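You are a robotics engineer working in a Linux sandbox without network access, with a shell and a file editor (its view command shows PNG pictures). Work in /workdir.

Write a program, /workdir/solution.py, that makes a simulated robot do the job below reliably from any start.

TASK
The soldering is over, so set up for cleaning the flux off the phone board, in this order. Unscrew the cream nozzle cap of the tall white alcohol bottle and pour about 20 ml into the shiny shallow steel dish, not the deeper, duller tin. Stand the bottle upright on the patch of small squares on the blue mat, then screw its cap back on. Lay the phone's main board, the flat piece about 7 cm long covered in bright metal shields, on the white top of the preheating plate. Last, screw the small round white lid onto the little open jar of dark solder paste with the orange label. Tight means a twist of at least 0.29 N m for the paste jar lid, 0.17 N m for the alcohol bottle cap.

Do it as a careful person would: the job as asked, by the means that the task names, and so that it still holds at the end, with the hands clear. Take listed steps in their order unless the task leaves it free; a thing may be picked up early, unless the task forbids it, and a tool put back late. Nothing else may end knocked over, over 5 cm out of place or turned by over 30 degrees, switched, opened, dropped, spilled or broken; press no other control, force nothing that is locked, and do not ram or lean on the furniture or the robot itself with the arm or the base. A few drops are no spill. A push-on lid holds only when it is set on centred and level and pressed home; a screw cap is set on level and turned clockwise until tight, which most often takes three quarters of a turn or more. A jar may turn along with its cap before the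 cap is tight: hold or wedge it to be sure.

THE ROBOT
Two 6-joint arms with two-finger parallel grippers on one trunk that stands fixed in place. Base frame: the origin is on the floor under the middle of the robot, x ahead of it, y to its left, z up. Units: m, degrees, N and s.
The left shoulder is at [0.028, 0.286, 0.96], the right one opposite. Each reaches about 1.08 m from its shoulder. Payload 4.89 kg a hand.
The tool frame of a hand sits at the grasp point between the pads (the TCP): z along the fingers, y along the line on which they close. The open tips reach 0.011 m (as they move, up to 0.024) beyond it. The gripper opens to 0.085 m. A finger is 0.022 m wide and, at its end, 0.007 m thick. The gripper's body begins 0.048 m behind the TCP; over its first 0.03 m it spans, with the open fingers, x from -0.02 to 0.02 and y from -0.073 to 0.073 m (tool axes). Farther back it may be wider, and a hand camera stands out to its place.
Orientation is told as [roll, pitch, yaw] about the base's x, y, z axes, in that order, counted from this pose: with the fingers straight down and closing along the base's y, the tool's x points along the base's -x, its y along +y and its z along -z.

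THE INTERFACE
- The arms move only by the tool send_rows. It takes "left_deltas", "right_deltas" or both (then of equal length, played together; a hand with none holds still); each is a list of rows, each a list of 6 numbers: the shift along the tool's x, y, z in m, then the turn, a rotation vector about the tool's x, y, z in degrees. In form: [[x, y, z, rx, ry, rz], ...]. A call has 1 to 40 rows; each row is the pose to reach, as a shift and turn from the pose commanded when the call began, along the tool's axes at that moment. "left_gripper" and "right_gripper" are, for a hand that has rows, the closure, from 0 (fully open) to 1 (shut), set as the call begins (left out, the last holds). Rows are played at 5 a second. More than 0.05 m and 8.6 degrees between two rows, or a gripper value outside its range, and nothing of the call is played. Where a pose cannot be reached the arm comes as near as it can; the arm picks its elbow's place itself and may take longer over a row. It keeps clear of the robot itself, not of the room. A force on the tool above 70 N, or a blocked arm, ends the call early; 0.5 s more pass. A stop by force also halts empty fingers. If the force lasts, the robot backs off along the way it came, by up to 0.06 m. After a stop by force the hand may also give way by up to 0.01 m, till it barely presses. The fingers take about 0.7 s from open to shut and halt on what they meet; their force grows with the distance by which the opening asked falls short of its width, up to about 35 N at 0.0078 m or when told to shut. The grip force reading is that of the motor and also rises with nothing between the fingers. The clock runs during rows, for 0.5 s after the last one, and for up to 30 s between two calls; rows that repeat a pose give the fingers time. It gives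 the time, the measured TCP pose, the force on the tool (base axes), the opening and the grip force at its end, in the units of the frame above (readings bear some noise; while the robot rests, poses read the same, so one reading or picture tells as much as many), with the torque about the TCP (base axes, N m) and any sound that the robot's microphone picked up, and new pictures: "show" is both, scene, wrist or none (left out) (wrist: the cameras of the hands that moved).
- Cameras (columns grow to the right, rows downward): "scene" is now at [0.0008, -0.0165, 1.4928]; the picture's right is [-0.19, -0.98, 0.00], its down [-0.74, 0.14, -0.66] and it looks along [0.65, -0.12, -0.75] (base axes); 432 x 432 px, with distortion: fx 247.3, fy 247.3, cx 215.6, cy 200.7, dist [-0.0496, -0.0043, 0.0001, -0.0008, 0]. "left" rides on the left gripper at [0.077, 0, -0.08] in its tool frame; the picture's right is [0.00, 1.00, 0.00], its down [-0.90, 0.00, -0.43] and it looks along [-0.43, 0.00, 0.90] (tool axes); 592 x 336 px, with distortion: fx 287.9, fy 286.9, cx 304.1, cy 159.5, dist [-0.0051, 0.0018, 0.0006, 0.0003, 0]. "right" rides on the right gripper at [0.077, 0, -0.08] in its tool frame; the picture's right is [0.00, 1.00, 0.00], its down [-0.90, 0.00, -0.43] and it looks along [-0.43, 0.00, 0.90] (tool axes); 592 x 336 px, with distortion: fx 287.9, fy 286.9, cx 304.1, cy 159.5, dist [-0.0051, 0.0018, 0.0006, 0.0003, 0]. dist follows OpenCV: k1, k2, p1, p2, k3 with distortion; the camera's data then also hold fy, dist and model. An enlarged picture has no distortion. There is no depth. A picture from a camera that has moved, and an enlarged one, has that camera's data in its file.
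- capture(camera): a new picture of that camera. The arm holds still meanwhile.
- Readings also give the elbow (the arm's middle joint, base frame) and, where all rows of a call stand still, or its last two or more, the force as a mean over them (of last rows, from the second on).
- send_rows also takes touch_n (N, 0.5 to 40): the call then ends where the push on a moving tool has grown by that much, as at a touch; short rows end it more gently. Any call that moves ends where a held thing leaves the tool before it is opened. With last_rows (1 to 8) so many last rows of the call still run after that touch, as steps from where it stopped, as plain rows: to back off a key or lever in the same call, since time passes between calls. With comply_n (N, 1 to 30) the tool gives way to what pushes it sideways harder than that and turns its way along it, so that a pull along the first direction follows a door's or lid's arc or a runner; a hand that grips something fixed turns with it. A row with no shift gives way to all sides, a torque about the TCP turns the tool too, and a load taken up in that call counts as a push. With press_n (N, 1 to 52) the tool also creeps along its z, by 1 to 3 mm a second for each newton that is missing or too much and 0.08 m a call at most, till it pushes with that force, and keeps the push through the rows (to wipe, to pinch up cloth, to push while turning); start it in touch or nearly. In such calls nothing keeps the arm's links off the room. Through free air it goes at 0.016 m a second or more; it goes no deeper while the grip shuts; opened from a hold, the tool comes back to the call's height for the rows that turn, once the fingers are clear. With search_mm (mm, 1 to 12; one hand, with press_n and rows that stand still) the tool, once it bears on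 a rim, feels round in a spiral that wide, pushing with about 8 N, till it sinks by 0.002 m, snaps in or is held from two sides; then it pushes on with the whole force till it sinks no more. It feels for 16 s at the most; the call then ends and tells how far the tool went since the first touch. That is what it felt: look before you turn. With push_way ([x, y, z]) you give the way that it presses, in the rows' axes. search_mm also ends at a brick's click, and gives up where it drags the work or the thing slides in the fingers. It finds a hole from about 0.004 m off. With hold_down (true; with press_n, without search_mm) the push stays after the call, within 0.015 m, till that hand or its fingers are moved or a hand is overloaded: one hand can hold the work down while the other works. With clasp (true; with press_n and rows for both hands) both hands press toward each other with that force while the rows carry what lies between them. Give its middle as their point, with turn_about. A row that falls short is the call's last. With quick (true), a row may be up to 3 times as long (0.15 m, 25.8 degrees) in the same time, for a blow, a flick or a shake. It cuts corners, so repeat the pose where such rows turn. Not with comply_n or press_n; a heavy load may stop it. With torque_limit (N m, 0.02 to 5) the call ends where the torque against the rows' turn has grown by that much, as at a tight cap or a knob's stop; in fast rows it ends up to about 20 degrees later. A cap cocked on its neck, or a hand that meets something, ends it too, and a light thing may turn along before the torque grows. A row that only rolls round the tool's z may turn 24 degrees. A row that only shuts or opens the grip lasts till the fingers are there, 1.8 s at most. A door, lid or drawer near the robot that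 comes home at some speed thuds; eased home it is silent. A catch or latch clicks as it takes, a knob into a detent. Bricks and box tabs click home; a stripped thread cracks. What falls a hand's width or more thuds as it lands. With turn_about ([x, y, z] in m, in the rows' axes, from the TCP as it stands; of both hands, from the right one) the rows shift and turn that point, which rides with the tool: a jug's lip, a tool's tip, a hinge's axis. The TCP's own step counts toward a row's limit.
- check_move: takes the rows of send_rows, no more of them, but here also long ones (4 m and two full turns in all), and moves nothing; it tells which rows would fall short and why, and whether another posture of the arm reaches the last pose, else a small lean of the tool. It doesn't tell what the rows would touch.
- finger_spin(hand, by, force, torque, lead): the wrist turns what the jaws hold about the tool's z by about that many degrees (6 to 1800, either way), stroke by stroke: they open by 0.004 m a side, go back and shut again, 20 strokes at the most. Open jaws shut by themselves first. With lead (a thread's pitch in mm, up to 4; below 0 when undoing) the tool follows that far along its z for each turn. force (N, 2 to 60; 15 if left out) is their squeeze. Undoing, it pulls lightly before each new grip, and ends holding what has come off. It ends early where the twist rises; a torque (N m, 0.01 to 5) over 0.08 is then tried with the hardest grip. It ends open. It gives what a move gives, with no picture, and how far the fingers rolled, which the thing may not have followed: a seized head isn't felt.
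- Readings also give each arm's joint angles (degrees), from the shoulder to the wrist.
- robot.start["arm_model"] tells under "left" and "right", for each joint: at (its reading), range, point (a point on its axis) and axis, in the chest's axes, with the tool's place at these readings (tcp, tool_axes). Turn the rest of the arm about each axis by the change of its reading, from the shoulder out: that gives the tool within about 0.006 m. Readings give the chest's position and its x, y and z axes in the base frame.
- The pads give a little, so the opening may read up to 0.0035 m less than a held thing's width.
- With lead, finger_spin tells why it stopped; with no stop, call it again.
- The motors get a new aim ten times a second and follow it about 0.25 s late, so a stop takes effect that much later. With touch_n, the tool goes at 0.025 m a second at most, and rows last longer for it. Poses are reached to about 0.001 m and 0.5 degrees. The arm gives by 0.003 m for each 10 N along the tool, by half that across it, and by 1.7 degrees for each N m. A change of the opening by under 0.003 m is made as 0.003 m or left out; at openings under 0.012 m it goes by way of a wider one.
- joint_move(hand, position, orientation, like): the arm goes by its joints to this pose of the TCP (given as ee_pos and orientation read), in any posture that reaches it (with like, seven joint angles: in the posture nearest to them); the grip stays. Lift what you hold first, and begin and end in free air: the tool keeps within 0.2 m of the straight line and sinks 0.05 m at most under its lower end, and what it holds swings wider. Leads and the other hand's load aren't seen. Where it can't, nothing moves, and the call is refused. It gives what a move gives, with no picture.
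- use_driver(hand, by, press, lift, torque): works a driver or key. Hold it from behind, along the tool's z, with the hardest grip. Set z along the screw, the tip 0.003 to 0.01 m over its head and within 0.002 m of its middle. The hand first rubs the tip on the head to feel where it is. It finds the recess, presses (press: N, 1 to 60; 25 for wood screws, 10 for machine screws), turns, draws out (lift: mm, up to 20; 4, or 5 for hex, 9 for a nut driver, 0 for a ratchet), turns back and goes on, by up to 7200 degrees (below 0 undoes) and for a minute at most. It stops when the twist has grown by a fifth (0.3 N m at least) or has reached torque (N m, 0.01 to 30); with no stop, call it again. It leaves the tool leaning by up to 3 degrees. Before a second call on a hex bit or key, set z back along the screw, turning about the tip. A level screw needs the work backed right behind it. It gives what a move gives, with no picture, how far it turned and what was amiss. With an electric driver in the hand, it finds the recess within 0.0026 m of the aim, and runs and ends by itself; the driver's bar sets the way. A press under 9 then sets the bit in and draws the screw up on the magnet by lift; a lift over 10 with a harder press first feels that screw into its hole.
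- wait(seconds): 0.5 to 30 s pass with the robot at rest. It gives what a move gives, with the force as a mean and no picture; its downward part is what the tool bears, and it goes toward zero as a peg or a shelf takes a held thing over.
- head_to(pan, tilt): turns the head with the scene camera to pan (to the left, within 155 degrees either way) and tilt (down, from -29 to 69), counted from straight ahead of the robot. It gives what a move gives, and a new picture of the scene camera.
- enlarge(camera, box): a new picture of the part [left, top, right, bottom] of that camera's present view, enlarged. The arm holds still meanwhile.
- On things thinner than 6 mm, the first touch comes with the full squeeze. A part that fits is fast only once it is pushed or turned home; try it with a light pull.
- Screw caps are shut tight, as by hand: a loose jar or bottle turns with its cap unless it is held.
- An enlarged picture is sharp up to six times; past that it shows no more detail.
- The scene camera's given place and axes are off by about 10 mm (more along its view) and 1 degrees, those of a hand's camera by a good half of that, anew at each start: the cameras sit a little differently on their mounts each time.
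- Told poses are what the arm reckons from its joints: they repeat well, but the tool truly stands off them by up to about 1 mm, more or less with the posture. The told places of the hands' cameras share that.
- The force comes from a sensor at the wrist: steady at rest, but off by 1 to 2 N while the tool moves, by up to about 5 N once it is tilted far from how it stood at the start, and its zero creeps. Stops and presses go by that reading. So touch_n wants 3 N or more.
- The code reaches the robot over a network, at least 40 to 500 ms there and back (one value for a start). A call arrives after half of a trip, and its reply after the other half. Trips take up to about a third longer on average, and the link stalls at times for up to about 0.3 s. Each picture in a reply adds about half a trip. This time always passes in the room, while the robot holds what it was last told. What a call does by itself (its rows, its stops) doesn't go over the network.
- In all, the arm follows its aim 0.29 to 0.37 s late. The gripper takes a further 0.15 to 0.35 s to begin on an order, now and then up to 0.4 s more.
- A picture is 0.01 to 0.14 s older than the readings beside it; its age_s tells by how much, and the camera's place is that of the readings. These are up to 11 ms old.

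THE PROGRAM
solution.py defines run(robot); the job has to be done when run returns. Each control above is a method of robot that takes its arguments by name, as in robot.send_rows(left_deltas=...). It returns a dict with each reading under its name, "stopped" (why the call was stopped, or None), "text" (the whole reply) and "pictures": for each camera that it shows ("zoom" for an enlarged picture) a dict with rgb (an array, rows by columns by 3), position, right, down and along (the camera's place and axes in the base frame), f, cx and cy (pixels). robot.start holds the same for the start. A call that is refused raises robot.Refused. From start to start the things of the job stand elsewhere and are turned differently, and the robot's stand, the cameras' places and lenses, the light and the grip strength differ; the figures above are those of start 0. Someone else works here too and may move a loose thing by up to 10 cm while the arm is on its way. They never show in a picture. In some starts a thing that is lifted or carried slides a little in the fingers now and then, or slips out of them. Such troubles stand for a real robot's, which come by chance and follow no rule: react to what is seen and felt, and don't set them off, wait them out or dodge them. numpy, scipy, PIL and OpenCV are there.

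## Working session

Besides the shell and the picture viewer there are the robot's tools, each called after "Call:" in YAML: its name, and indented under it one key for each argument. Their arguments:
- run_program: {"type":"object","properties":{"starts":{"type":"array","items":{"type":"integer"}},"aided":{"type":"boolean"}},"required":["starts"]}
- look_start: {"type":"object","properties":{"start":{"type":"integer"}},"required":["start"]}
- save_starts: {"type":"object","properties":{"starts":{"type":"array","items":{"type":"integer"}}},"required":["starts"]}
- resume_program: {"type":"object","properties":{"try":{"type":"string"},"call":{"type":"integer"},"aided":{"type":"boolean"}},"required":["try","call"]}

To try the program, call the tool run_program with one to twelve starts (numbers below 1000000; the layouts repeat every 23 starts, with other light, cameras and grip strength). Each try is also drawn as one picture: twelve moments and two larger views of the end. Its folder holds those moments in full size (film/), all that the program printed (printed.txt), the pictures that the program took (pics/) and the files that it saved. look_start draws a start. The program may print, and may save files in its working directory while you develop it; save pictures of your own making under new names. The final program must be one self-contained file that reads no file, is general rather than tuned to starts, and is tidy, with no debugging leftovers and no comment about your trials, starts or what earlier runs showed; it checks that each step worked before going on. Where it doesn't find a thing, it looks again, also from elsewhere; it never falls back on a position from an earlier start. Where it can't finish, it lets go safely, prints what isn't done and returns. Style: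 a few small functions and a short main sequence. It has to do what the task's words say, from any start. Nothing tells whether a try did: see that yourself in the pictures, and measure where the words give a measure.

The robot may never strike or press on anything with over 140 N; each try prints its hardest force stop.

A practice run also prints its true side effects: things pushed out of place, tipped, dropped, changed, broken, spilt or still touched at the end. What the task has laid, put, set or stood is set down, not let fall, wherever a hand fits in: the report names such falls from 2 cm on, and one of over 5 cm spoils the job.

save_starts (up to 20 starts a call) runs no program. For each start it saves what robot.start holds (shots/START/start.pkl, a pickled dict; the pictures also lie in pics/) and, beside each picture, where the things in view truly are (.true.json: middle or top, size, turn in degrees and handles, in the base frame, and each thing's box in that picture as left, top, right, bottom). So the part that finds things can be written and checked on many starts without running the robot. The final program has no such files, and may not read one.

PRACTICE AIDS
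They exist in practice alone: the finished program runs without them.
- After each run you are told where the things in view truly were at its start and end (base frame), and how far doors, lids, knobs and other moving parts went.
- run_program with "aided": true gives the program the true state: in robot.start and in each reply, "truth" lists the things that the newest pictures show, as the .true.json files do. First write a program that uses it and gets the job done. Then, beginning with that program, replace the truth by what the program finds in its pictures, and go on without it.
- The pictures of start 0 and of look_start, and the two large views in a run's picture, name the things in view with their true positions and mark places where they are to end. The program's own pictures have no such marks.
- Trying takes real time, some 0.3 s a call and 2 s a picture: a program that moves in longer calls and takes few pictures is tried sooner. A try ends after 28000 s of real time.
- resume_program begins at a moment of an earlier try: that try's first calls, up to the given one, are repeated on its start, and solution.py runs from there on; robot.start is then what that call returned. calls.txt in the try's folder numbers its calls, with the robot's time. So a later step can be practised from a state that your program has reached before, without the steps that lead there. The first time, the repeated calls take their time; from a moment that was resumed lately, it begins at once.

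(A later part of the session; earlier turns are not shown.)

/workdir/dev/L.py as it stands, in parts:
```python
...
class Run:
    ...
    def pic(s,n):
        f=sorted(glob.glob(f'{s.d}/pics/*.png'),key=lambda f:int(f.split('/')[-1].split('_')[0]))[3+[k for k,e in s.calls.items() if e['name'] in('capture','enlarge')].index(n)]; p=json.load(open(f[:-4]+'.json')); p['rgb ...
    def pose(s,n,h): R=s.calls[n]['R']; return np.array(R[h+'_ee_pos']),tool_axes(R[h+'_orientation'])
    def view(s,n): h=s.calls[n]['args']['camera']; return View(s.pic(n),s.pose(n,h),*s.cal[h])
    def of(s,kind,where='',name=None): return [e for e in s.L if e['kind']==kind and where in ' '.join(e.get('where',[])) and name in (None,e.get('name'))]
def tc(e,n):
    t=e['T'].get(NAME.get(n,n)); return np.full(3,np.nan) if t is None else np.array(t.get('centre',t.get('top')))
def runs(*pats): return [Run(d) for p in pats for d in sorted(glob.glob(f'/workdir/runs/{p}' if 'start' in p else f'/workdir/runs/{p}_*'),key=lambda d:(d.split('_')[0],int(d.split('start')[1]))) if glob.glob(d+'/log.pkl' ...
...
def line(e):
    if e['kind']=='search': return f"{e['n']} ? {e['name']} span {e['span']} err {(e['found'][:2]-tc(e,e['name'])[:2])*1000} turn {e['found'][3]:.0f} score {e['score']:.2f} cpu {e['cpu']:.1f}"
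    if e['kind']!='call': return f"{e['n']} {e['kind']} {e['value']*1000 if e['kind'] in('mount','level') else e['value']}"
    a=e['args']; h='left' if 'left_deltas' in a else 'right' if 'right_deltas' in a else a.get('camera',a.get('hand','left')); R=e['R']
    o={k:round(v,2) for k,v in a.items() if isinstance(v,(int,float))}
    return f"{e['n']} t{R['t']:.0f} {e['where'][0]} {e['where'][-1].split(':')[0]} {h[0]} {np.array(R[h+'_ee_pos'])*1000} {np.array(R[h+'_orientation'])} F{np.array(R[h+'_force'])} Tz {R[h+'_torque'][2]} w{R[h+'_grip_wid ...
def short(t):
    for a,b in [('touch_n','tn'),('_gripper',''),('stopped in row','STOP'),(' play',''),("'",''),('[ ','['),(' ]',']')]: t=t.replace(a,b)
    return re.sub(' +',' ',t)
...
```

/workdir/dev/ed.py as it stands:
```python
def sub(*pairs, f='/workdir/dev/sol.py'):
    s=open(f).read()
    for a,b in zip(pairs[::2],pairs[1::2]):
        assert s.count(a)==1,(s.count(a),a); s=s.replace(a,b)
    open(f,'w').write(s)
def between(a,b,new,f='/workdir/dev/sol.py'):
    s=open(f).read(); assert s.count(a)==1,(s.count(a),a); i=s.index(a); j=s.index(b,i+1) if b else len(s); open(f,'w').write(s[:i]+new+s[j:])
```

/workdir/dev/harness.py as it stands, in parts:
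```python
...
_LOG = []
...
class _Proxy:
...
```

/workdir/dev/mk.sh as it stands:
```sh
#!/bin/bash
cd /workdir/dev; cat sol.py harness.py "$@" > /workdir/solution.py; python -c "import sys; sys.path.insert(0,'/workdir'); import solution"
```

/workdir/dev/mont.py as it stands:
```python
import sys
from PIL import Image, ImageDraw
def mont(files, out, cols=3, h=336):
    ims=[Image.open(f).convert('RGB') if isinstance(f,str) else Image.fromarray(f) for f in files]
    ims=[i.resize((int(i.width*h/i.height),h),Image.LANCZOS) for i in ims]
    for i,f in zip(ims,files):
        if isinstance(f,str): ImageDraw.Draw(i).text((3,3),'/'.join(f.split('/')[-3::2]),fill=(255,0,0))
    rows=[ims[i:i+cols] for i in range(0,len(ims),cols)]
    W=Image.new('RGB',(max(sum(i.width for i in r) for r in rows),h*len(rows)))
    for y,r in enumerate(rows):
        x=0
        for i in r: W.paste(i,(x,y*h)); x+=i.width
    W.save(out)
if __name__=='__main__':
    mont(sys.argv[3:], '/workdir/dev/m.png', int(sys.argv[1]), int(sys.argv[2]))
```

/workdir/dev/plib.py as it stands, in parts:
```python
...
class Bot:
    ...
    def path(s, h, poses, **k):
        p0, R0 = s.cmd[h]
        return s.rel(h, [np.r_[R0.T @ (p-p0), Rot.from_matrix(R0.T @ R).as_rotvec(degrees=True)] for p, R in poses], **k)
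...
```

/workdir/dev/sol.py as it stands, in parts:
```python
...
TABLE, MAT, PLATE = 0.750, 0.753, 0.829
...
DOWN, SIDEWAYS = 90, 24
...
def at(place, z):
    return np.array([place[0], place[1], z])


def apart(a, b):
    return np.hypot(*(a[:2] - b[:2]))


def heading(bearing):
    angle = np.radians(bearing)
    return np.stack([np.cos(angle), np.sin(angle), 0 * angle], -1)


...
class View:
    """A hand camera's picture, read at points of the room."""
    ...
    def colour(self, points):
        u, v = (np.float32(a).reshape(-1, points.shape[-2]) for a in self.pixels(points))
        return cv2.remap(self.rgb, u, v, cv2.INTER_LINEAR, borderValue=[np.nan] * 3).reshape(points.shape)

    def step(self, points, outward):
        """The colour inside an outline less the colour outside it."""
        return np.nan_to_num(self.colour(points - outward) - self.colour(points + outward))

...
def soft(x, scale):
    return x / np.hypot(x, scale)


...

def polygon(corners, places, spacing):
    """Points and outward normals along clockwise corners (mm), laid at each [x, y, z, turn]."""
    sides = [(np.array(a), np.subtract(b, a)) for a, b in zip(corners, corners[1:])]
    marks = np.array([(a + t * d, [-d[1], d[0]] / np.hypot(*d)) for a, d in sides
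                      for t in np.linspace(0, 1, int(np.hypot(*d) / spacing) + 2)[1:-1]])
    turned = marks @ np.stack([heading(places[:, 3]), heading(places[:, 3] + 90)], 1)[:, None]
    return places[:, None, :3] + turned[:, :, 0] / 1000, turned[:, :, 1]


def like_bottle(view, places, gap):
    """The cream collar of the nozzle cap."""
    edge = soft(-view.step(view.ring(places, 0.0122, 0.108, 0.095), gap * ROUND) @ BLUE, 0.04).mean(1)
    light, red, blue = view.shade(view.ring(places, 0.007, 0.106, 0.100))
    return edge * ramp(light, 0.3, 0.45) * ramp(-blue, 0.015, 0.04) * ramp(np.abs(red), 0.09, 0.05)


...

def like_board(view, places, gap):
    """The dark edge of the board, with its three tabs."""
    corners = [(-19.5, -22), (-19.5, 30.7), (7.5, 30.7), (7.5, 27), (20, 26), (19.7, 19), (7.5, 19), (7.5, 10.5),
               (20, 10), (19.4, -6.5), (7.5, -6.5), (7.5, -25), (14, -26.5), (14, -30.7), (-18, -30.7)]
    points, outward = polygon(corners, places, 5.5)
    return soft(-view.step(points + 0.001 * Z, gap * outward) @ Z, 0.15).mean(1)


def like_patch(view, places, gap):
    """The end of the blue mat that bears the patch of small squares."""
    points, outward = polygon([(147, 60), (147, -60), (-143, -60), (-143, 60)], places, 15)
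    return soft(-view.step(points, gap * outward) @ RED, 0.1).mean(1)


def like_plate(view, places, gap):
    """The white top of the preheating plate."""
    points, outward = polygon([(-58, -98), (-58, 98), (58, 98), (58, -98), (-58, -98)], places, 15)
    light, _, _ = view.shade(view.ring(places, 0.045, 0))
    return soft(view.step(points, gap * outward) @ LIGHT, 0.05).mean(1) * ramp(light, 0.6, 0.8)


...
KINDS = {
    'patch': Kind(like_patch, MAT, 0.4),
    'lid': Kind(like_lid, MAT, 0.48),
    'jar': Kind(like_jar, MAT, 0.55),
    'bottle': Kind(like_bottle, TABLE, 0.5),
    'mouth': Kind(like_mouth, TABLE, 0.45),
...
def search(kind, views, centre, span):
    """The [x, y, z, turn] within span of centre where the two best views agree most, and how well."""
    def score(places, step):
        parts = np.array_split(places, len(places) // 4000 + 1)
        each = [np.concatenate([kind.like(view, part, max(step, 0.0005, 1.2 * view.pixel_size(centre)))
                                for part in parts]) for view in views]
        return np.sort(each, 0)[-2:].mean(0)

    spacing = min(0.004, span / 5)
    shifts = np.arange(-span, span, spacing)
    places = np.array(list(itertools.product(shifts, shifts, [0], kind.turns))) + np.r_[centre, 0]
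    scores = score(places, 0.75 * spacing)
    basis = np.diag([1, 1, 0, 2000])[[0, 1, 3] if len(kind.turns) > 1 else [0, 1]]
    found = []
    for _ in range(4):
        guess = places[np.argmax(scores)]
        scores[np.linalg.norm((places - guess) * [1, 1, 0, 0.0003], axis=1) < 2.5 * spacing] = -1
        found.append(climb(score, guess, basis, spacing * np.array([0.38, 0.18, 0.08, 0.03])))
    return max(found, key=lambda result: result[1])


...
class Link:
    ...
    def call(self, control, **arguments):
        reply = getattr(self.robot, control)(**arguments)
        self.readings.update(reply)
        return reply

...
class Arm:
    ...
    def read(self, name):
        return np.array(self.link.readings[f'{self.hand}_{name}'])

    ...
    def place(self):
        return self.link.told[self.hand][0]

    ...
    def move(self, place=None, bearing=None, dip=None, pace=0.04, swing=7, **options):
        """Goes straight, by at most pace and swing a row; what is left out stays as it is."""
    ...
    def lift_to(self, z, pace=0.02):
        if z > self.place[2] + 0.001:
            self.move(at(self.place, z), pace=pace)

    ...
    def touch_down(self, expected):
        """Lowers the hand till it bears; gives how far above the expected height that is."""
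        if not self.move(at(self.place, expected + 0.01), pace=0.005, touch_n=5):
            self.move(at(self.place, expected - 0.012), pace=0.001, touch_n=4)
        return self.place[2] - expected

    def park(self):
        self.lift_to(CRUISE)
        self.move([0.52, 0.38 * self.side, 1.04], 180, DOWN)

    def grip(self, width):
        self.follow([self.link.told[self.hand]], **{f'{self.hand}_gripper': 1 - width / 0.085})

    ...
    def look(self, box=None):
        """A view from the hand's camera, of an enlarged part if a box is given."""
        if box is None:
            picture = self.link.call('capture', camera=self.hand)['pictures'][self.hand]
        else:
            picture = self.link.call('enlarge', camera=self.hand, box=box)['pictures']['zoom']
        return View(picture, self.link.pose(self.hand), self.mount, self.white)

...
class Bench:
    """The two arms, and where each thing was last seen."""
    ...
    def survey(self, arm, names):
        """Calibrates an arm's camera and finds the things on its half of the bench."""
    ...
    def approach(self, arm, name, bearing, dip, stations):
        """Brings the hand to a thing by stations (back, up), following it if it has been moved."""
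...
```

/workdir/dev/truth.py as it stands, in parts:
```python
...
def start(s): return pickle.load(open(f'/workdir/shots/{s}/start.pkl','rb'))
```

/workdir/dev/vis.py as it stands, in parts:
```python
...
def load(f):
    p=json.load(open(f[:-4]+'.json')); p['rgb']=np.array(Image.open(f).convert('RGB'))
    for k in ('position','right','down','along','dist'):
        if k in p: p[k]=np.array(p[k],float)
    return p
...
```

View /workdir/dev/m.png

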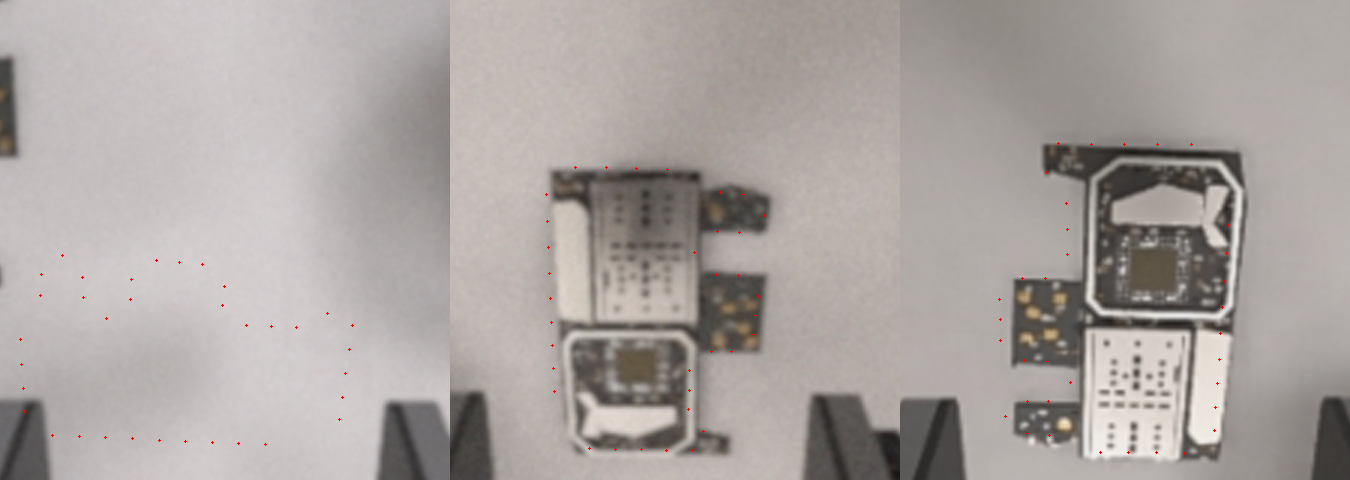

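```bash
cd /workdir/dev && python - <<'E'
from L import *
for r in runs('022_start53','022_start56'):
    print(len(glob.glob(r.d+'/pics/*.png')), sum(e['name'] in('capture','enlarge') for e in r.calls.values()))
    for e in [e for e in r.of('search') if e['span']==0.008][:3]:
        v=r.view(e['views'][0][0]); f,s=search(KINDS['board'],[v],e['centre'],.008)
        print(line(e), (f-e['found'])*1000, round(s,2), v.picture['file'][-16:], v.picture.get('age_s'), (np.array(v.picture['position'])-v.eye)*1000)
E
```

```text
37 34
27 ? board span 0.008 err [ 1.  -2.1] turn 126 score 0.66 cpu 0.1 [0. 0. 0. 0.] 0.66 cs/033_right.png 0.03 [ 5.6 -0.3 -6.2]
29 ? board span 0.008 err [-0.  -1.8] turn 125 score 0.64 cpu 0.1 [0. 0. 0. 0.] 0.64 cs/035_right.png 0.046 [ 6.1 -0.6 -6.2]
52 ? board span 0.008 err [ 1.  -0.9] turn 124 score 0.64 cpu 0.1 [0. 0. 0. 0.] 0.64 cs/063_right.png 0.05 [ 5.7 -0.4 -6.6]
88 85
27 ? board span 0.008 err [-2.6  0. ] turn 215 score 0.47 cpu 0.1 [0. 0. 0. 0.] 0.47 cs/033_right.png 0.035 [0.4 4.7 6. ]
29 ? board span 0.008 err [-2.2  0.4] turn 215 score 0.49 cpu 0.1 [0. 0. 0. 0.] 0.49 cs/035_right.png 0.052 [0.3 4.4 6. ]
59 ? board span 0.008 err [-1.9  0.6] turn 216 score 0.49 cpu 0.1 [0. 0. 0. 0.] 0.49 cs/073_right.png 0.029 [0.3 4.6 5.9]
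```

```bash
cd /workdir/dev && python - <<'E'
from ed import *
sub("""    spacing = min(0.004, span / 5)
    shifts""","""    turning = len(kind.turns) > 1
    spacing = 0.004 if turning else min(0.004, span / 5)
    shifts""","[[0, 1, 3] if len(kind.turns) > 1 else [0, 1]]","[[0, 1, 3] if turning else [0, 1]]")
E
python - <<'E'
from L import *
for r in runs('022'):
    o=''
    for e in [e for e in r.of('search') if e['span']<0.02][:6]:
        v=r.view(e['views'][0][0]); f,s=search(KINDS['board'],[v],e['centre'],e['span'])
        o+=f"{(f[:2]-tc(e,'board')[:2])*1000} {(f[3]-e['T']['phone main board']['yaw']+180)%360-180:.0f} {s:.2f}; "
    print(short(o))
E
cat > x4.py <<'E'
def _run(robot):
    bench = Bench(robot); right = bench.right
    bench.left.park(); right.park(); bench.survey(right, ['board']); out = []
    T = lambda n='phone main board': [t for t in right.link.readings['truth'] if t['name'] == n][0]
    G = np.array([t for t in robot.start['truth'] if t['name'] == 'mat screw grid'][0]['top']); bench.places['patch'] = G
    st = lambda: f"{right.read('grip_width')*1000:.1f}/{right.read('finger_force'):.0f} "
    def note(s): out.append(s); _LOG.append(dict(kind='out', n=_Proxy.n, value=list(out)))
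    def over(extra, w, i=1):
        right.grip(w); right.lift_to(0.81)
        return bench.approach(right, 'board', lambda: (bench.turns['board'] + extra - 150) % 180 + 150, DOWN, [(0, 0.19), (0, 0.06), (0, 0.032)][i:])
    over(0, 0.07, 0)
    for a in (0.0595, 0.058, 0.055, 0.05):
        board = over(0, 0.07); right.touch_down(board[2] + 0.0165); res = f'long {a} '
        try:
            right.move(right.place + 0.0016 * Z); right.grip(a); res += st() + f"F{right.read('force')[2]} "; low = right.place
            right.move(low + 0.012 * Z, pace=0.006); right.link.call('wait', seconds=6); res += st(); right.move(low + 0.001 * Z, pace=0.004)
        except Slipped: res += 'SLIP'
        note(res)
    for k, (mode, sign) in enumerate([('top', 1), ('top', -1), ('pinch', 1), ('pinch', -1), ('cage', 1), ('cage', -1)]):
        board = over(90 * (mode == 'pinch'), dict(top=0.04, pinch=0.048, cage=0.067)[mode]); turn = bench.turns['board']; res = f'{mode} '
        right.touch_down(board[2] + dict(top=0.025, pinch=0.021, cage=0.017)[mode])
        shift = sign * (0.04 * heading(right.bearing + 90) if mode == 'cage' else np.array([-0.04, 0, 0])); rot = 50 if right.bearing < 240 else -50
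        try:
            if mode == 'pinch': right.move(right.place + 0.001 * Z); right.grip(0.0375); res += st()
            res += f"F{right.read('force')[2]} "
            right.move(right.place + shift, right.bearing + rot, pace=0.008, swing=5); res += f"F{right.read('force')} " + st()
        except Slipped: res += 'SLIP '
        right.grip(dict(top=0.04, pinch=0.048, cage=0.07)[mode])
        try: right.lift_to(0.81)
        except Slipped: res += 'LEFT '
        right.look(); t = T()
        note(res + f"{((t['centre'] - board - shift)[:2]*1000).round()} {(t['yaw'] - turn - rot + 180) % 360 - 180:.0f}")
    goal = np.array([G[0] - 0.15 + 0.010, np.clip(board[1], G[1] - 0.33, G[1] - 0.28), TABLE])
    for depth, sq in ((0.006, 0.004), (0.009, 0.012)):
        for k in range(5):
            board = over(90, 0.048); turn = bench.turns['board']; rot = (90 - turn + 150) % 360 - 150
            note(f'edge {((board - goal)[:2]*1000).round(1)} {rot:.0f} {_LOG[-2].get("score", 0):.2f}')
            if abs(board[0] - goal[0]) < 0.003 and abs(rot) < 6: break
            right.touch_down(board[2] + 0.021)
            try:
                right.move(right.place + 0.001 * Z); right.grip(0.0375)
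                right.move(at(goal, right.place[2]) if right.bearing + rot < 335 else None, min(right.bearing + rot, 335), pace=0.008, swing=5)
            except Slipped: note('SLIP')
        else: break
        try:
            right.lift_to(0.782); right.move([G[0] - 0.15 - 0.014, board[1], 0.782]); b = right.move(at(right.place, TABLE + 0.0227 - depth), pace=0.004, touch_n=5)
            right.grip(0.039 - sq); res = f'deep {b} ' + st(); low = right.place
            right.lift_to(0.785); right.move(right.place + 0.06 * X, pace=0.02); right.link.call('wait', seconds=8); right.look(); t = T(); P, A = right.link.pose('right')
            res += st() + f"{((A.T @ (t['centre'] - P))*1000).round().astype(int)} {t['tilt']}"
            right.touch_down(TABLE + 0.0227); note(res)
        except Slipped: note(res + 'SLIP')
    right.grip(0.048); right.lift_to(0.9)
E
./mk.sh x4.py
```

```text
[-1.1 0.2] -1 0.86; [19.4 -70.5] 80 0.08; [16.9 -47.7] 106 0.08; [-1.2 1.1] 0 0.87; [-0.4 1.4] 0 0.83; [-0.2 1.5] 1 0.74; 
[-2.8 -0.6] -1 0.85; [-2.1 -0.3] -2 0.75; [-2.3 0.1] -2 0.62; [-2.3 -0.3] -2 0.73; [-2.2 -0.2] -2 0.65; [-1.8 -0.4] -2 0.75; 
[0.6 -2.] 0 0.73; [0.9 -2.1] -1 0.66; [-0.6 -0.1] 3 0.63; [1.2 -1.2] -1 0.64; [1. -0.9] -2 0.64; [0.1 -1.7] -2 0.61; 
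[1.4 1.2] 2 0.56; [1.8 3.] 2 0.47; [-2.2 0.3] 1 0.49; [2.1 3.1] 2 0.48; [2. 3.5] 2 0.48; [-0.8 1.6] 2 0.55; 
[-2.2 -0.2] -1 0.83; [-2.5 0.4] -2 0.77; [-2.3 0.2] -1 0.62; [-2. -0.3] -2 0.77; [-2.4 -0.3] -2 0.60; [-1.4 0.4] -2 0.80; 
```

Call:
run_program:
  starts: [53,56,58]
  aided: true

```text
start 53: the program ran to its end; ended at 318 s after 233 calls; force stops 0; side effects: none; picture: runs/023_start53/film.png
truly, at the start (base frame, m): alcohol bottle middle [0.427, 0.012, 0.803], turned 141.0 degrees; steel dipping dish middle [0.589, -0.084, 0.764], turned -170.0 degrees; mat screw grid top [0.499, 0.124, 0.753], turned -90.0 degrees; phone main board middle [0.515, -0.165, 0.751], turned 127.0 degrees; preheating plate top top [0.755, -0.11, 0.829], turned -90.0 degrees; solder paste jar middle [0.439, 0.128, 0.768], turned -176.0 degrees; tweezers arm middle [0.627, 0.261, 0.757], turned to -0.0 degrees (shut 0.0, open 3.0); purple screwdriver middle [0.621, 0.253, 0.757], turned 2.0 degrees; marker pen cap middle [0.603, 0.272, 0.757], turned -1.0 degrees; marker pen middle [0.603, 0.222, 0.757], turned -1.0 degrees; iron stand middle [0.685, 0.215, 0.772], turned -90.0 degrees; tweezers middle [0.627, 0.268, 0.754], turned -177.0 degrees; vibration motor middle [0.581, 0.307, 0.754], turned -90.0 degrees; opened phone middle [0.529, 0.268, 0.757], turned -91.0 degrees; phone battery middle [0.517, 0.27, 0.76], turned -91.0 degrees; proximity sensor middle [0.584, 0.337, 0.754], turned -90.0 degrees
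truly, at the end (base frame, m): alcohol bottle middle [0.427, 0.012, 0.803], turned 141.0 degrees; steel dipping dish middle [0.589, -0.084, 0.764], turned -170.0 degrees; mat screw grid top [0.499, 0.124, 0.753], turned -90.0 degrees; phone main board middle [0.36, -0.157, 0.751], turned 89.0 degrees; preheating plate top top [0.755, -0.11, 0.829], turned -90.0 degrees; solder paste jar middle [0.439, 0.128, 0.768], turned -176.0 degrees; scrap tin middle [0.606, -0.211, 0.768], turned -90.0 degrees; scrap shield middle [0.593, -0.204, 0.755], turned -120.0 degrees; alcohol bottle cap middle [0.427, 0.012, 0.865], turned 141.0 degrees; scrap shield middle [0.605, -0.225, 0.755], turned 0.0 degrees; dark sim tray middle [0.552, 0.385, 0.756], turned -90.0 degrees; steel spatula middle [0.508, 0.407, 0.755], turned 128.0 degrees; charging board middle [0.527, 0.364, 0.754], turned -90.0 degrees; crumpled tissue middle [0.5, 0.44, 0.76]; flux syringe middle [0.462, 0.328, 0.762], turned 118.0 degrees; green film scrap middle [0.537, 0.394, 0.753], turned -90.0 degrees
truly, parts that move: tweezers arm turns from 0 (shut) to 3 (open) degrees: -0 at the start, -0 to -0 on the way, -0 at the end; plate temperature dial turns from 0 (shut) to 270 (open) degrees: 0 at the start, 0 to 0 on the way, 0 at the end; preheating plate switch turns from 0 (shut) to 44 (open) degrees: -0 at the start, -0 to -0 on the way, -0 at the end
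EXC Trouble('the board is not to be seen') ['over:744', 'approach:465', 'find:449', 'check:33']

start 56: the program ran to its end; ended at 345 s after 234 calls; force stops 0; side effects: none; picture: runs/023_start56/film.png
truly, at the start (base frame, m): alcohol bottle middle [0.38, -0.072, 0.803], turned 25.0 degrees; steel dipping dish middle [0.563, -0.102, 0.764], turned -120.0 degrees; mat screw grid top [0.499, 0.074, 0.753], turned -90.0 degrees; phone main board middle [0.514, -0.246, 0.751], turned -146.0 degrees; preheating plate top top [0.755, -0.16, 0.829], turned -90.0 degrees; solder paste jar middle [0.55, 0.094, 0.768], turned -33.0 degrees; phone battery middle [0.517, 0.22, 0.76], turned -91.0 degrees; opened phone middle [0.529, 0.218, 0.757], turned -91.0 degrees; paste jar lid middle [0.47, 0.14, 0.757], turned -90.0 degrees; marker pen middle [0.603, 0.172, 0.757], turned -1.0 degrees; scrap tin middle [0.605, -0.26, 0.768], turned -90.0 degrees; marker pen cap middle [0.603, 0.222, 0.757], turned -1.0 degrees; purple screwdriver middle [0.621, 0.203, 0.757], turned 2.0 degrees; tweezers arm middle [0.627, 0.211, 0.757], turned to -0.0 degrees (shut 0.0, open 3.0); vibration motor middle [0.581, 0.257, 0.754], turned -90.0 degrees; plastic pry pick middle [0.445, 0.2, 0.753], turned -90.0 degrees
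truly, at the end (base frame, m): alcohol bottle middle [0.38, -0.072, 0.803], turned 25.0 degrees; steel dipping dish middle [0.563, -0.102, 0.764], turned -120.0 degrees; mat screw grid top [0.499, 0.074, 0.753], turned -90.0 degrees; phone main board middle [0.36, -0.235, 0.751], turned 90.0 degrees; preheating plate top top [0.755, -0.16, 0.829], turned -90.0 degrees; solder paste jar middle [0.55, 0.094, 0.768], turned -33.0 degrees; focus knob middle [0.561, 0.624, 0.965], turned to -0.2 degrees (shut -300.0, open 300.0); crumpled tissue middle [0.5, 0.39, 0.76]; scrap tin middle [0.628, -0.262, 0.768], turned -96.0 degrees; steel spatula middle [0.508, 0.357, 0.755], turned 128.0 degrees; green film scrap middle [0.537, 0.344, 0.753], turned -90.0 degrees; scrap shield middle [0.616, -0.254, 0.755], turned -125.0 degrees; fingerprint key middle [0.568, 0.383, 0.754], turned -90.0 degrees; microphone board middle [0.567, 0.364, 0.754], turned -90.0 degrees; front camera middle [0.567, 0.353, 0.755], turned -91.0 degrees; dark sim tray middle [0.552, 0.335, 0.756], turned -90.0 degrees
truly, parts that move: tweezers arm turns from 0 (shut) to 3 (open) degrees: -0 at the start, -0 to -0 on the way, -0 at the end; focus knob turns from -300 (shut) to 300 (open) degrees: -0.2 at the start, -0.2 to -0.2 on the way, -0.2 at the end; plate temperature dial turns from 0 (shut) to 270 (open) degrees: 0 at the start, 0 to 0 on the way, 0 at the end; preheating plate switch turns from 0 (shut) to 44 (open) degrees: -0 at the start, -0 to -0 on the way, -0 at the end
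EXC Trouble('the board is not to be seen') ['over:744', 'approach:465', 'find:449', 'check:33']

start 58: the program ran to its end; ended at 134 s after 87 calls; force stops 0; side effects: none; picture: runs/023_start58/film.png
truly, at the start (base frame, m): alcohol bottle middle [0.45, -0.066, 0.803], turned -95.0 degrees; steel dipping dish middle [0.624, -0.066, 0.764], turned -134.0 degrees; mat screw grid top [0.549, 0.074, 0.753], turned -90.0 degrees; phone main board middle [0.514, -0.24, 0.751], turned 38.0 degrees; preheating plate top top [0.805, -0.16, 0.829], turned -90.0 degrees; solder paste jar middle [0.583, 0.093, 0.768], turned 163.0 degrees; scrap tin middle [0.655, -0.26, 0.768], turned -90.0 degrees; scrap shield middle [0.655, -0.274, 0.755], turned 0.0 degrees; scrap shield middle [0.643, -0.253, 0.755], turned -120.0 degrees; scrap shield middle [0.667, -0.253, 0.755], turned 120.0 degrees; preheating plate switch middle [0.717, -0.24, 0.775], turned to -0.0 degrees (shut 0.0, open 44.0); phone battery middle [0.567, 0.22, 0.76], turned -91.0 degrees; paste jar lid middle [0.52, 0.14, 0.757], turned -90.0 degrees; opened phone middle [0.579, 0.218, 0.757], turned -91.0 degrees; marker pen middle [0.653, 0.172, 0.757], turned -1.0 degrees; marker pen cap middle [0.653, 0.222, 0.757], turned -1.0 degrees
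truly, at the end (base frame, m): alcohol bottle middle [0.45, -0.066, 0.803], turned -95.0 degrees; steel dipping dish middle [0.624, -0.066, 0.764], turned -134.0 degrees; mat screw grid top [0.549, 0.074, 0.753], turned -90.0 degrees; phone main board middle [0.499, -0.221, 0.751], turned 39.0 degrees; preheating plate top top [0.805, -0.16, 0.829], turned -90.0 degrees; solder paste jar middle [0.583, 0.093, 0.768], turned 163.0 degrees; scrap tin middle [0.655, -0.26, 0.768], turned -90.0 degrees; alcohol bottle cap middle [0.45, -0.066, 0.865], turned -95.0 degrees; preheating plate switch middle [0.717, -0.24, 0.775], turned to -0.0 degrees (shut 0.0, open 44.0); plate temperature dial middle [0.72, -0.184, 0.779], turned to 0.0 degrees (shut 0.0, open 270.0); focus knob middle [0.611, 0.624, 0.965], turned to -0.2 degrees (shut -300.0, open 300.0); crumpled tissue middle [0.55, 0.39, 0.76]; toothbrush middle [0.475, 0.367, 0.758], turned 129.0 degrees; steel spatula middle [0.558, 0.357, 0.755], turned 128.0 degrees; used wick piece middle [0.501, 0.336, 0.753], turned -90.0 degrees; flux syringe middle [0.512, 0.278, 0.762], turned 118.0 degrees
truly, parts that move: preheating plate switch turns from 0 (shut) to 44 (open) degrees: -0 at the start, -0 to -0 on the way, -0 at the end; focus knob turns from -300 (shut) to 300 (open) degrees: -0.2 at the start, -0.2 to -0.2 on the way, -0.2 at the end; plate temperature dial turns from 0 (shut) to 270 (open) degrees: 0 at the start, 0 to 0 on the way, 0 at the end
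EXC Slipped('stopped in row 2 (right hand): the held thing left the tool; the commanded pose is now the measured one') ['over:743', 'lift_to:357', 'move:353', '<genexpr>:353', 'follow:344', 'play:306']
```

```bash
cd /workdir/dev; python - <<'E'
from L import *
ims=[]
for r in runs('023'):
    o=r.of('out'); print(r.id)
    for s in o[-1]['value']: print(' ',s)
    if '58' not in r.id:
        for e in r.of('search')[-3:]: print(short(line(e)))
        e=r.of('search')[-3]; ims.append(over(r.view(e['views'][0][0]),k=1))
mont(ims,'m.png',2,336)
E
```

```text
023_start53
  long 0.0595 59.6/1 F4.1 59.2/0 
  long 0.058 SLIP
  long 0.055 56.8/9 F9.6 SLIP
  long 0.05 52.4/9 F12.3 SLIP
  top F0.5 F[ 0.5 -0.2 -0.2] 40.7/0 [36. -3.] 44
  top F1.0 F[-0.1 -0.3  0.1] 40.5/0 [-36.   2.] 45
  pinch 38.8/2 F1.7 F[ 0.6 -0.5  2.6] 38.8/3 [ 1. -0.] -2
  pinch 38.8/4 F1.9 F[-2.   0.3  3.6] 38.8/4 [ 2. -2.] -2
  cage F0.7 F[-0.9 -0.6  2.5] 68.0/1 [-4.  2.] 9
  cage F0.7 F[ 0.8 -0.5  2.2] 67.2/1 [ 2. -2.] 8
  edge [145.2   9.3] 56 0.56
  edge [142.2   5.6] 25 0.48
220 ? board span 0.012 err [153.4 16.5] turn 325 score 0.09 cpu 0.0
220 ? board span 0.13 err [181. -83.4] turn 229 score 0.34 cpu 0.5
233 ? board span 0.2 err [274.2 -66.9] turn 149 score 0.40 cpu 4.4
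023_start56
  long 0.0595 59.7/2 F5.7 59.3/0 
  long 0.058 58.3/4 F9.2 SLIP
  long 0.055 56.8/6 F9.6 SLIP
  long 0.05 51.7/7 F12.2 SLIP
  top F1.0 F[0.7 0.5 0.2] 40.5/0 [32.  3.] -40
  top F0.9 F[ 0.2  0.2 -0.2] 40.5/0 [-37.  -1.] -47
  pinch 38.8/4 F1.9 F[ 2.7 -0.8  3.8] 38.4/3 [0. 1.] 2
  pinch 38.8/2 F2.0 F[ 0.  -0.2  2.7] 38.0/4 [1. 0.] 1
  cage F0.9 F[ 0.4 -0.2  1. ] 67.3/0 [-3.  3.] 11
  cage F1.1 F[ 1.8 -0.2  2. ] 67.6/1 [ 2. -1.] 8
  edge [151.2   1.1] 46 0.66
  edge [148.3   0.5] 27 0.59
221 ? board span 0.012 err [160.5 -10.9] turn 324 score 0.07 cpu 0.0
221 ? board span 0.13 err [183.3 -83.1] turn 231 score 0.30 cpu 0.5
234 ? board span 0.2 err [291.9 -35.] turn 158 score 0.39 cpu 4.4
023_start58
  long 0.0595 59.6/1 F6.3 59.2/0 
  long 0.058 SLIP
  long 0.055 SLIP
  long 0.05 SLIP
```

View /workdir/dev/m.png

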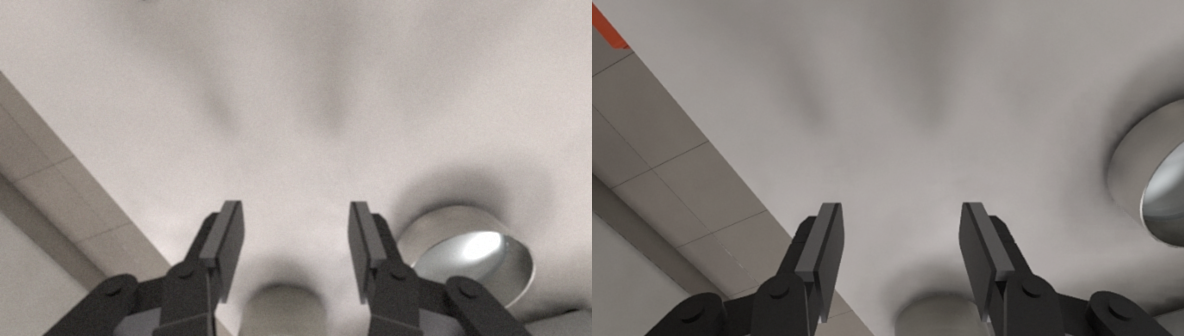

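```bash
cd /workdir/dev && cat > bd.py <<'E'
from L import *
import os
def board_views():
    if os.path.exists('bd.pkl'): return pickle.load(open('bd.pkl','rb'))
    D=[]
    for r in runs('019_start4','020','021','022','023'):
        S=r.of('search',name='board'); seen=set(); k=0
        for e in S:
            n=e['views'][0][0]
            if n in seen or 'phone main board' not in r.calls[e['views'][-1][0]]['fresh'] and len(e['views'])==1: continue
            seen.add(n); k+=1
            if k>5 and len(e['views'])==1 and k%6: continue
            t=e['T']['phone main board']
            D.append(dict(id=f'{r.id}:{n}',views=[(r.pic(m),r.pose(m,'right'),*r.cal['right']) for m,_ in e['views']],centre=e['centre'],span=e['span'],true=np.r_[t['centre'],t['yaw']]))
    pickle.dump(D,open('bd.pkl','wb')); return D
E
python - <<'E'
from bd import *
D=board_views(); print(len(D))
g=np.arange(-36,36,.1); gx,gy=np.meshgrid(np.arange(-26,26,.1),g[::-1])
acc=[]
for d in D:
    if len(d['views'])>1: continue
    v=View(*d['views'][0]); t=d['true']
    if v.tool[0][2]>.83 or apart(v.tool[0],t)>.01: continue
    P=at(t,.7515)+(gx[...,None]*heading(t[3])+gy[...,None]*heading(t[3]+90))/1000
    v.rgb=np.float32(v.picture['rgb']/d['views'][0][3]); acc.append(v.colour(P))
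ref=np.nan_to_num(np.nanmean(acc,0)); al=[]
for a in acc:
    a=np.nan_to_num(a); W=np.eye(2,3,dtype=np.float32)
    try: _,W=cv2.findTransformECC(ref[...,1],a[...,1],W,cv2.MOTION_EUCLIDEAN); al.append(cv2.warpAffine(a,W,a.shape[1::-1],flags=cv2.INTER_LINEAR+cv2.WARP_INVERSE_MAP,borderMode=cv2.BORDER_REPLICATE))
    except Exception: pass
print(len(al)); out=[]
for im in (np.mean(al,0),np.percentile(al,10,axis=0)):
    im=np.uint8(np.clip(im*200,0,255)).copy()
    for x in range(-20,21,10): cv2.line(im,(260+x*10,0),(260+x*10,720),(255,0,0),1)
    for y in range(-30,31,10): cv2.line(im,(0,360-y*10),(520,360-y*10),(255,0,0),1)
    out.append(im)
Image.fromarray(np.hstack(out)).save('m.png')
E
```

```text
167
98
```

View /workdir/dev/m.png

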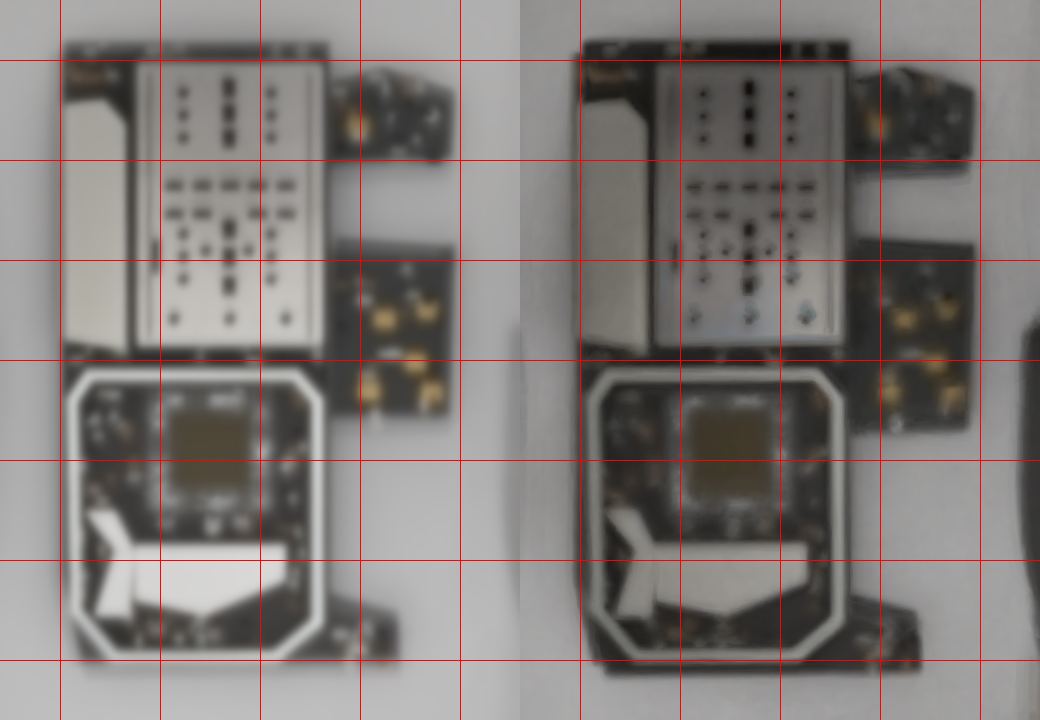

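```bash
cd /workdir/dev && python - <<'E'
from ed import *
between("def polygon(corners","def like_bottle",'''def polygon(lines, places, spacing):
    """Points and outward normals along lines of clockwise corners (mm), laid at each [x, y, z, turn]."""
    sides = [(np.array(a), np.subtract(b, a)) for corners in lines for a, b in zip(corners, corners[1:])]
    marks = np.array([(a + t * d, [-d[1], d[0]] / np.hypot(*d)) for a, d in sides
                      for t in np.linspace(0, 1, int(np.hypot(*d) / spacing) + 2)[1:-1]])
    turned = marks @ np.stack([heading(places[:, 3]), heading(places[:, 3] + 90)], 1)[:, None]
    return places[:, None, :3] + turned[:, :, 0] / 1000, turned[:, :, 1]


''')
between("def like_board","def like_patch",'''def like_board(view, places, gap):
    """The dark parts of the board: its tabs and what lies between the shields."""
    points, outward = polygon([
        [(-17.8, -26), (-17.8, 0.8), (7, 0.8), (7, 11), (19.3, 10.8), (18.8, -6.3), (5, -6.3), (5, -24.5),
         (13.8, -26), (13.8, -31), (-14, -29.5)],
        [(7.3, 19.3), (7.3, 28.3), (19.3, 26.7), (18.8, 19.3), (7.3, 19.3)],
        [(-19.5, 25.3), (-19.5, 31), (-12.5, 31), (-12.5, 25)]], places, 4)
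    return soft(-view.step(points + 0.0015 * Z, gap * outward) @ Z, 0.2).mean(1)


''')
sub("polygon([(147, 60), (147, -60), (-143, -60), (-143, 60)], places","polygon([[(147, 60), (147, -60), (-143, -60), (-143, 60)]], places",
"polygon([(-58, -98), (-58, 98), (58, 98), (58, -98), (-58, -98)], places","polygon([[(-58, -98), (-58, 98), (58, 98), (58, -98), (-58, -98)]], places")
E
python - <<'E'
from bd import *
import time
R=[]
for d in board_views():
    V=[View(*v) for v in d['views']]; t=d['true']; t0=time.process_time()
    f,s=search(KINDS['board'],V,d['centre'],d['span']); e=(f[:3]-t[:3])*1000
    if apart(f,t)>.004 or s<.6: print(d['id'],len(V),d['span'],round(apart(d['centre'],t),3),short(str(e[:2])),round(s,2),round(time.process_time()-t0,1))
    else: R.append([e@heading(t[3]),e@heading(t[3]+90),(f[3]-t[3]+180)%360-180,s*100])
print(np.percentile(R,[0,5,50,95,100],axis=0).T)
E
```

```text
021_start58:27 1 0.008 0.07 [46.8 -35.8] 0.11 0.0
021_start58:31 1 0.012 0.07 [39.8 -35.] 0.13 0.0
022_start0:27 1 0.008 0.065 [19.2 -70.6] 0.08 0.0
022_start0:31 1 0.012 0.065 [15. -54.6] 0.07 0.0
023_start53:224 4 0.2 0.141 [0. -1.] 0.52 6.9
023_start56:29 1 0.008 0.001 [-0.3 -0.3] 0.58 0.0
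023_start56:37 1 0.008 0.001 [-0.4 -0.5] 0.58 0.0
023_start56:81 1 0.008 0.002 [-0.2 -0.7] 0.57 0.0
023_start56:225 4 0.2 0.147 [-0.4 -0.1] 0.45 7.0
[[-2.4 -1.3  0.1  1.   1.5]
 [-2.6 -2.3  0.4  1.8  2.9]
 [-1.8 -1.1  0.5  1.2  1.6]
 [63.5 68.  77.4 83.9 88.7]]
```

```bash
cd /workdir/dev && python - <<'E'
from bd import *
import collections
R=collections.defaultdict(list)
for d in board_views():
    if len(d['views'])>1: continue
    V=[View(*v) for v in d['views']]; t=d['true']
    f,s=search(KINDS['board'],V,d['centre'],d['span']); e=(f[:3]-t[:3])*1000
    if s>.5: R[d['id'].split(':')[0][9:],round(V[0].tool[0][2],2)].append(e@V[0].tool[1][:,0])
print('; '.join(f'{k[0]} {k[1]} {np.mean(v):.1f}' for k,v in sorted(R.items())))
for r in runs('018','019','020'): print(r.id[9:],[short(line(e))[-40:-8] for e in r.of('search',name='patch')],end=' ')
E
```

```text
0 0.78 1.2; 0 0.81 0.2; 0 0.82 2.1; 0 0.94 -0.2; 12 0.78 0.6; 12 0.81 0.5; 12 0.94 0.5; 4 0.78 1.5; 4 0.83 1.4; 4 0.94 -0.9; 4 0.96 -0.4; 49 0.78 1.5; 49 0.81 1.8; 49 0.82 1.3; 49 0.94 1.8; 53 0.78 0.2; 53 0.81 -0.4; 53 0.82 0.2; 53 0.94 -0.3; 56 0.78 1.2; 56 0.81 1.3; 56 0.83 2.3; 56 0.94 -0.1; 58 0.78 0.7; 58 0.81 0.7; 58 0.83 0.9; 58 0.94 0.5
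0 ['2 err [3. 0.5] turn 0 score 0.76'] 1 [' err [4.4 1.2] turn 0 score 0.75'] 2 [' err [3.4 1.3] turn 0 score 0.78'] 3 [' err [0.6 2.8] turn 0 score 0.62'] 0 [' err [2.9 0.3] turn 0 score 0.87'] 1 ['.2 err [4. 1.] turn 0 score 0.85'] 4 ['rr [-5.6 -3.1] turn 0 score 0.85'] 0 [' err [3.4 0.3] turn 0 score 0.87'] 49 [' err [-1.5 0.] turn 0 score 0.74'] 53 ['err [-0.7 4.2] turn 0 score 0.82'] 56 [' err [2.4 2.3] turn 0 score 0.79'] 58 ['err [0.5 -1.1] turn 0 score 0.87'] 
```

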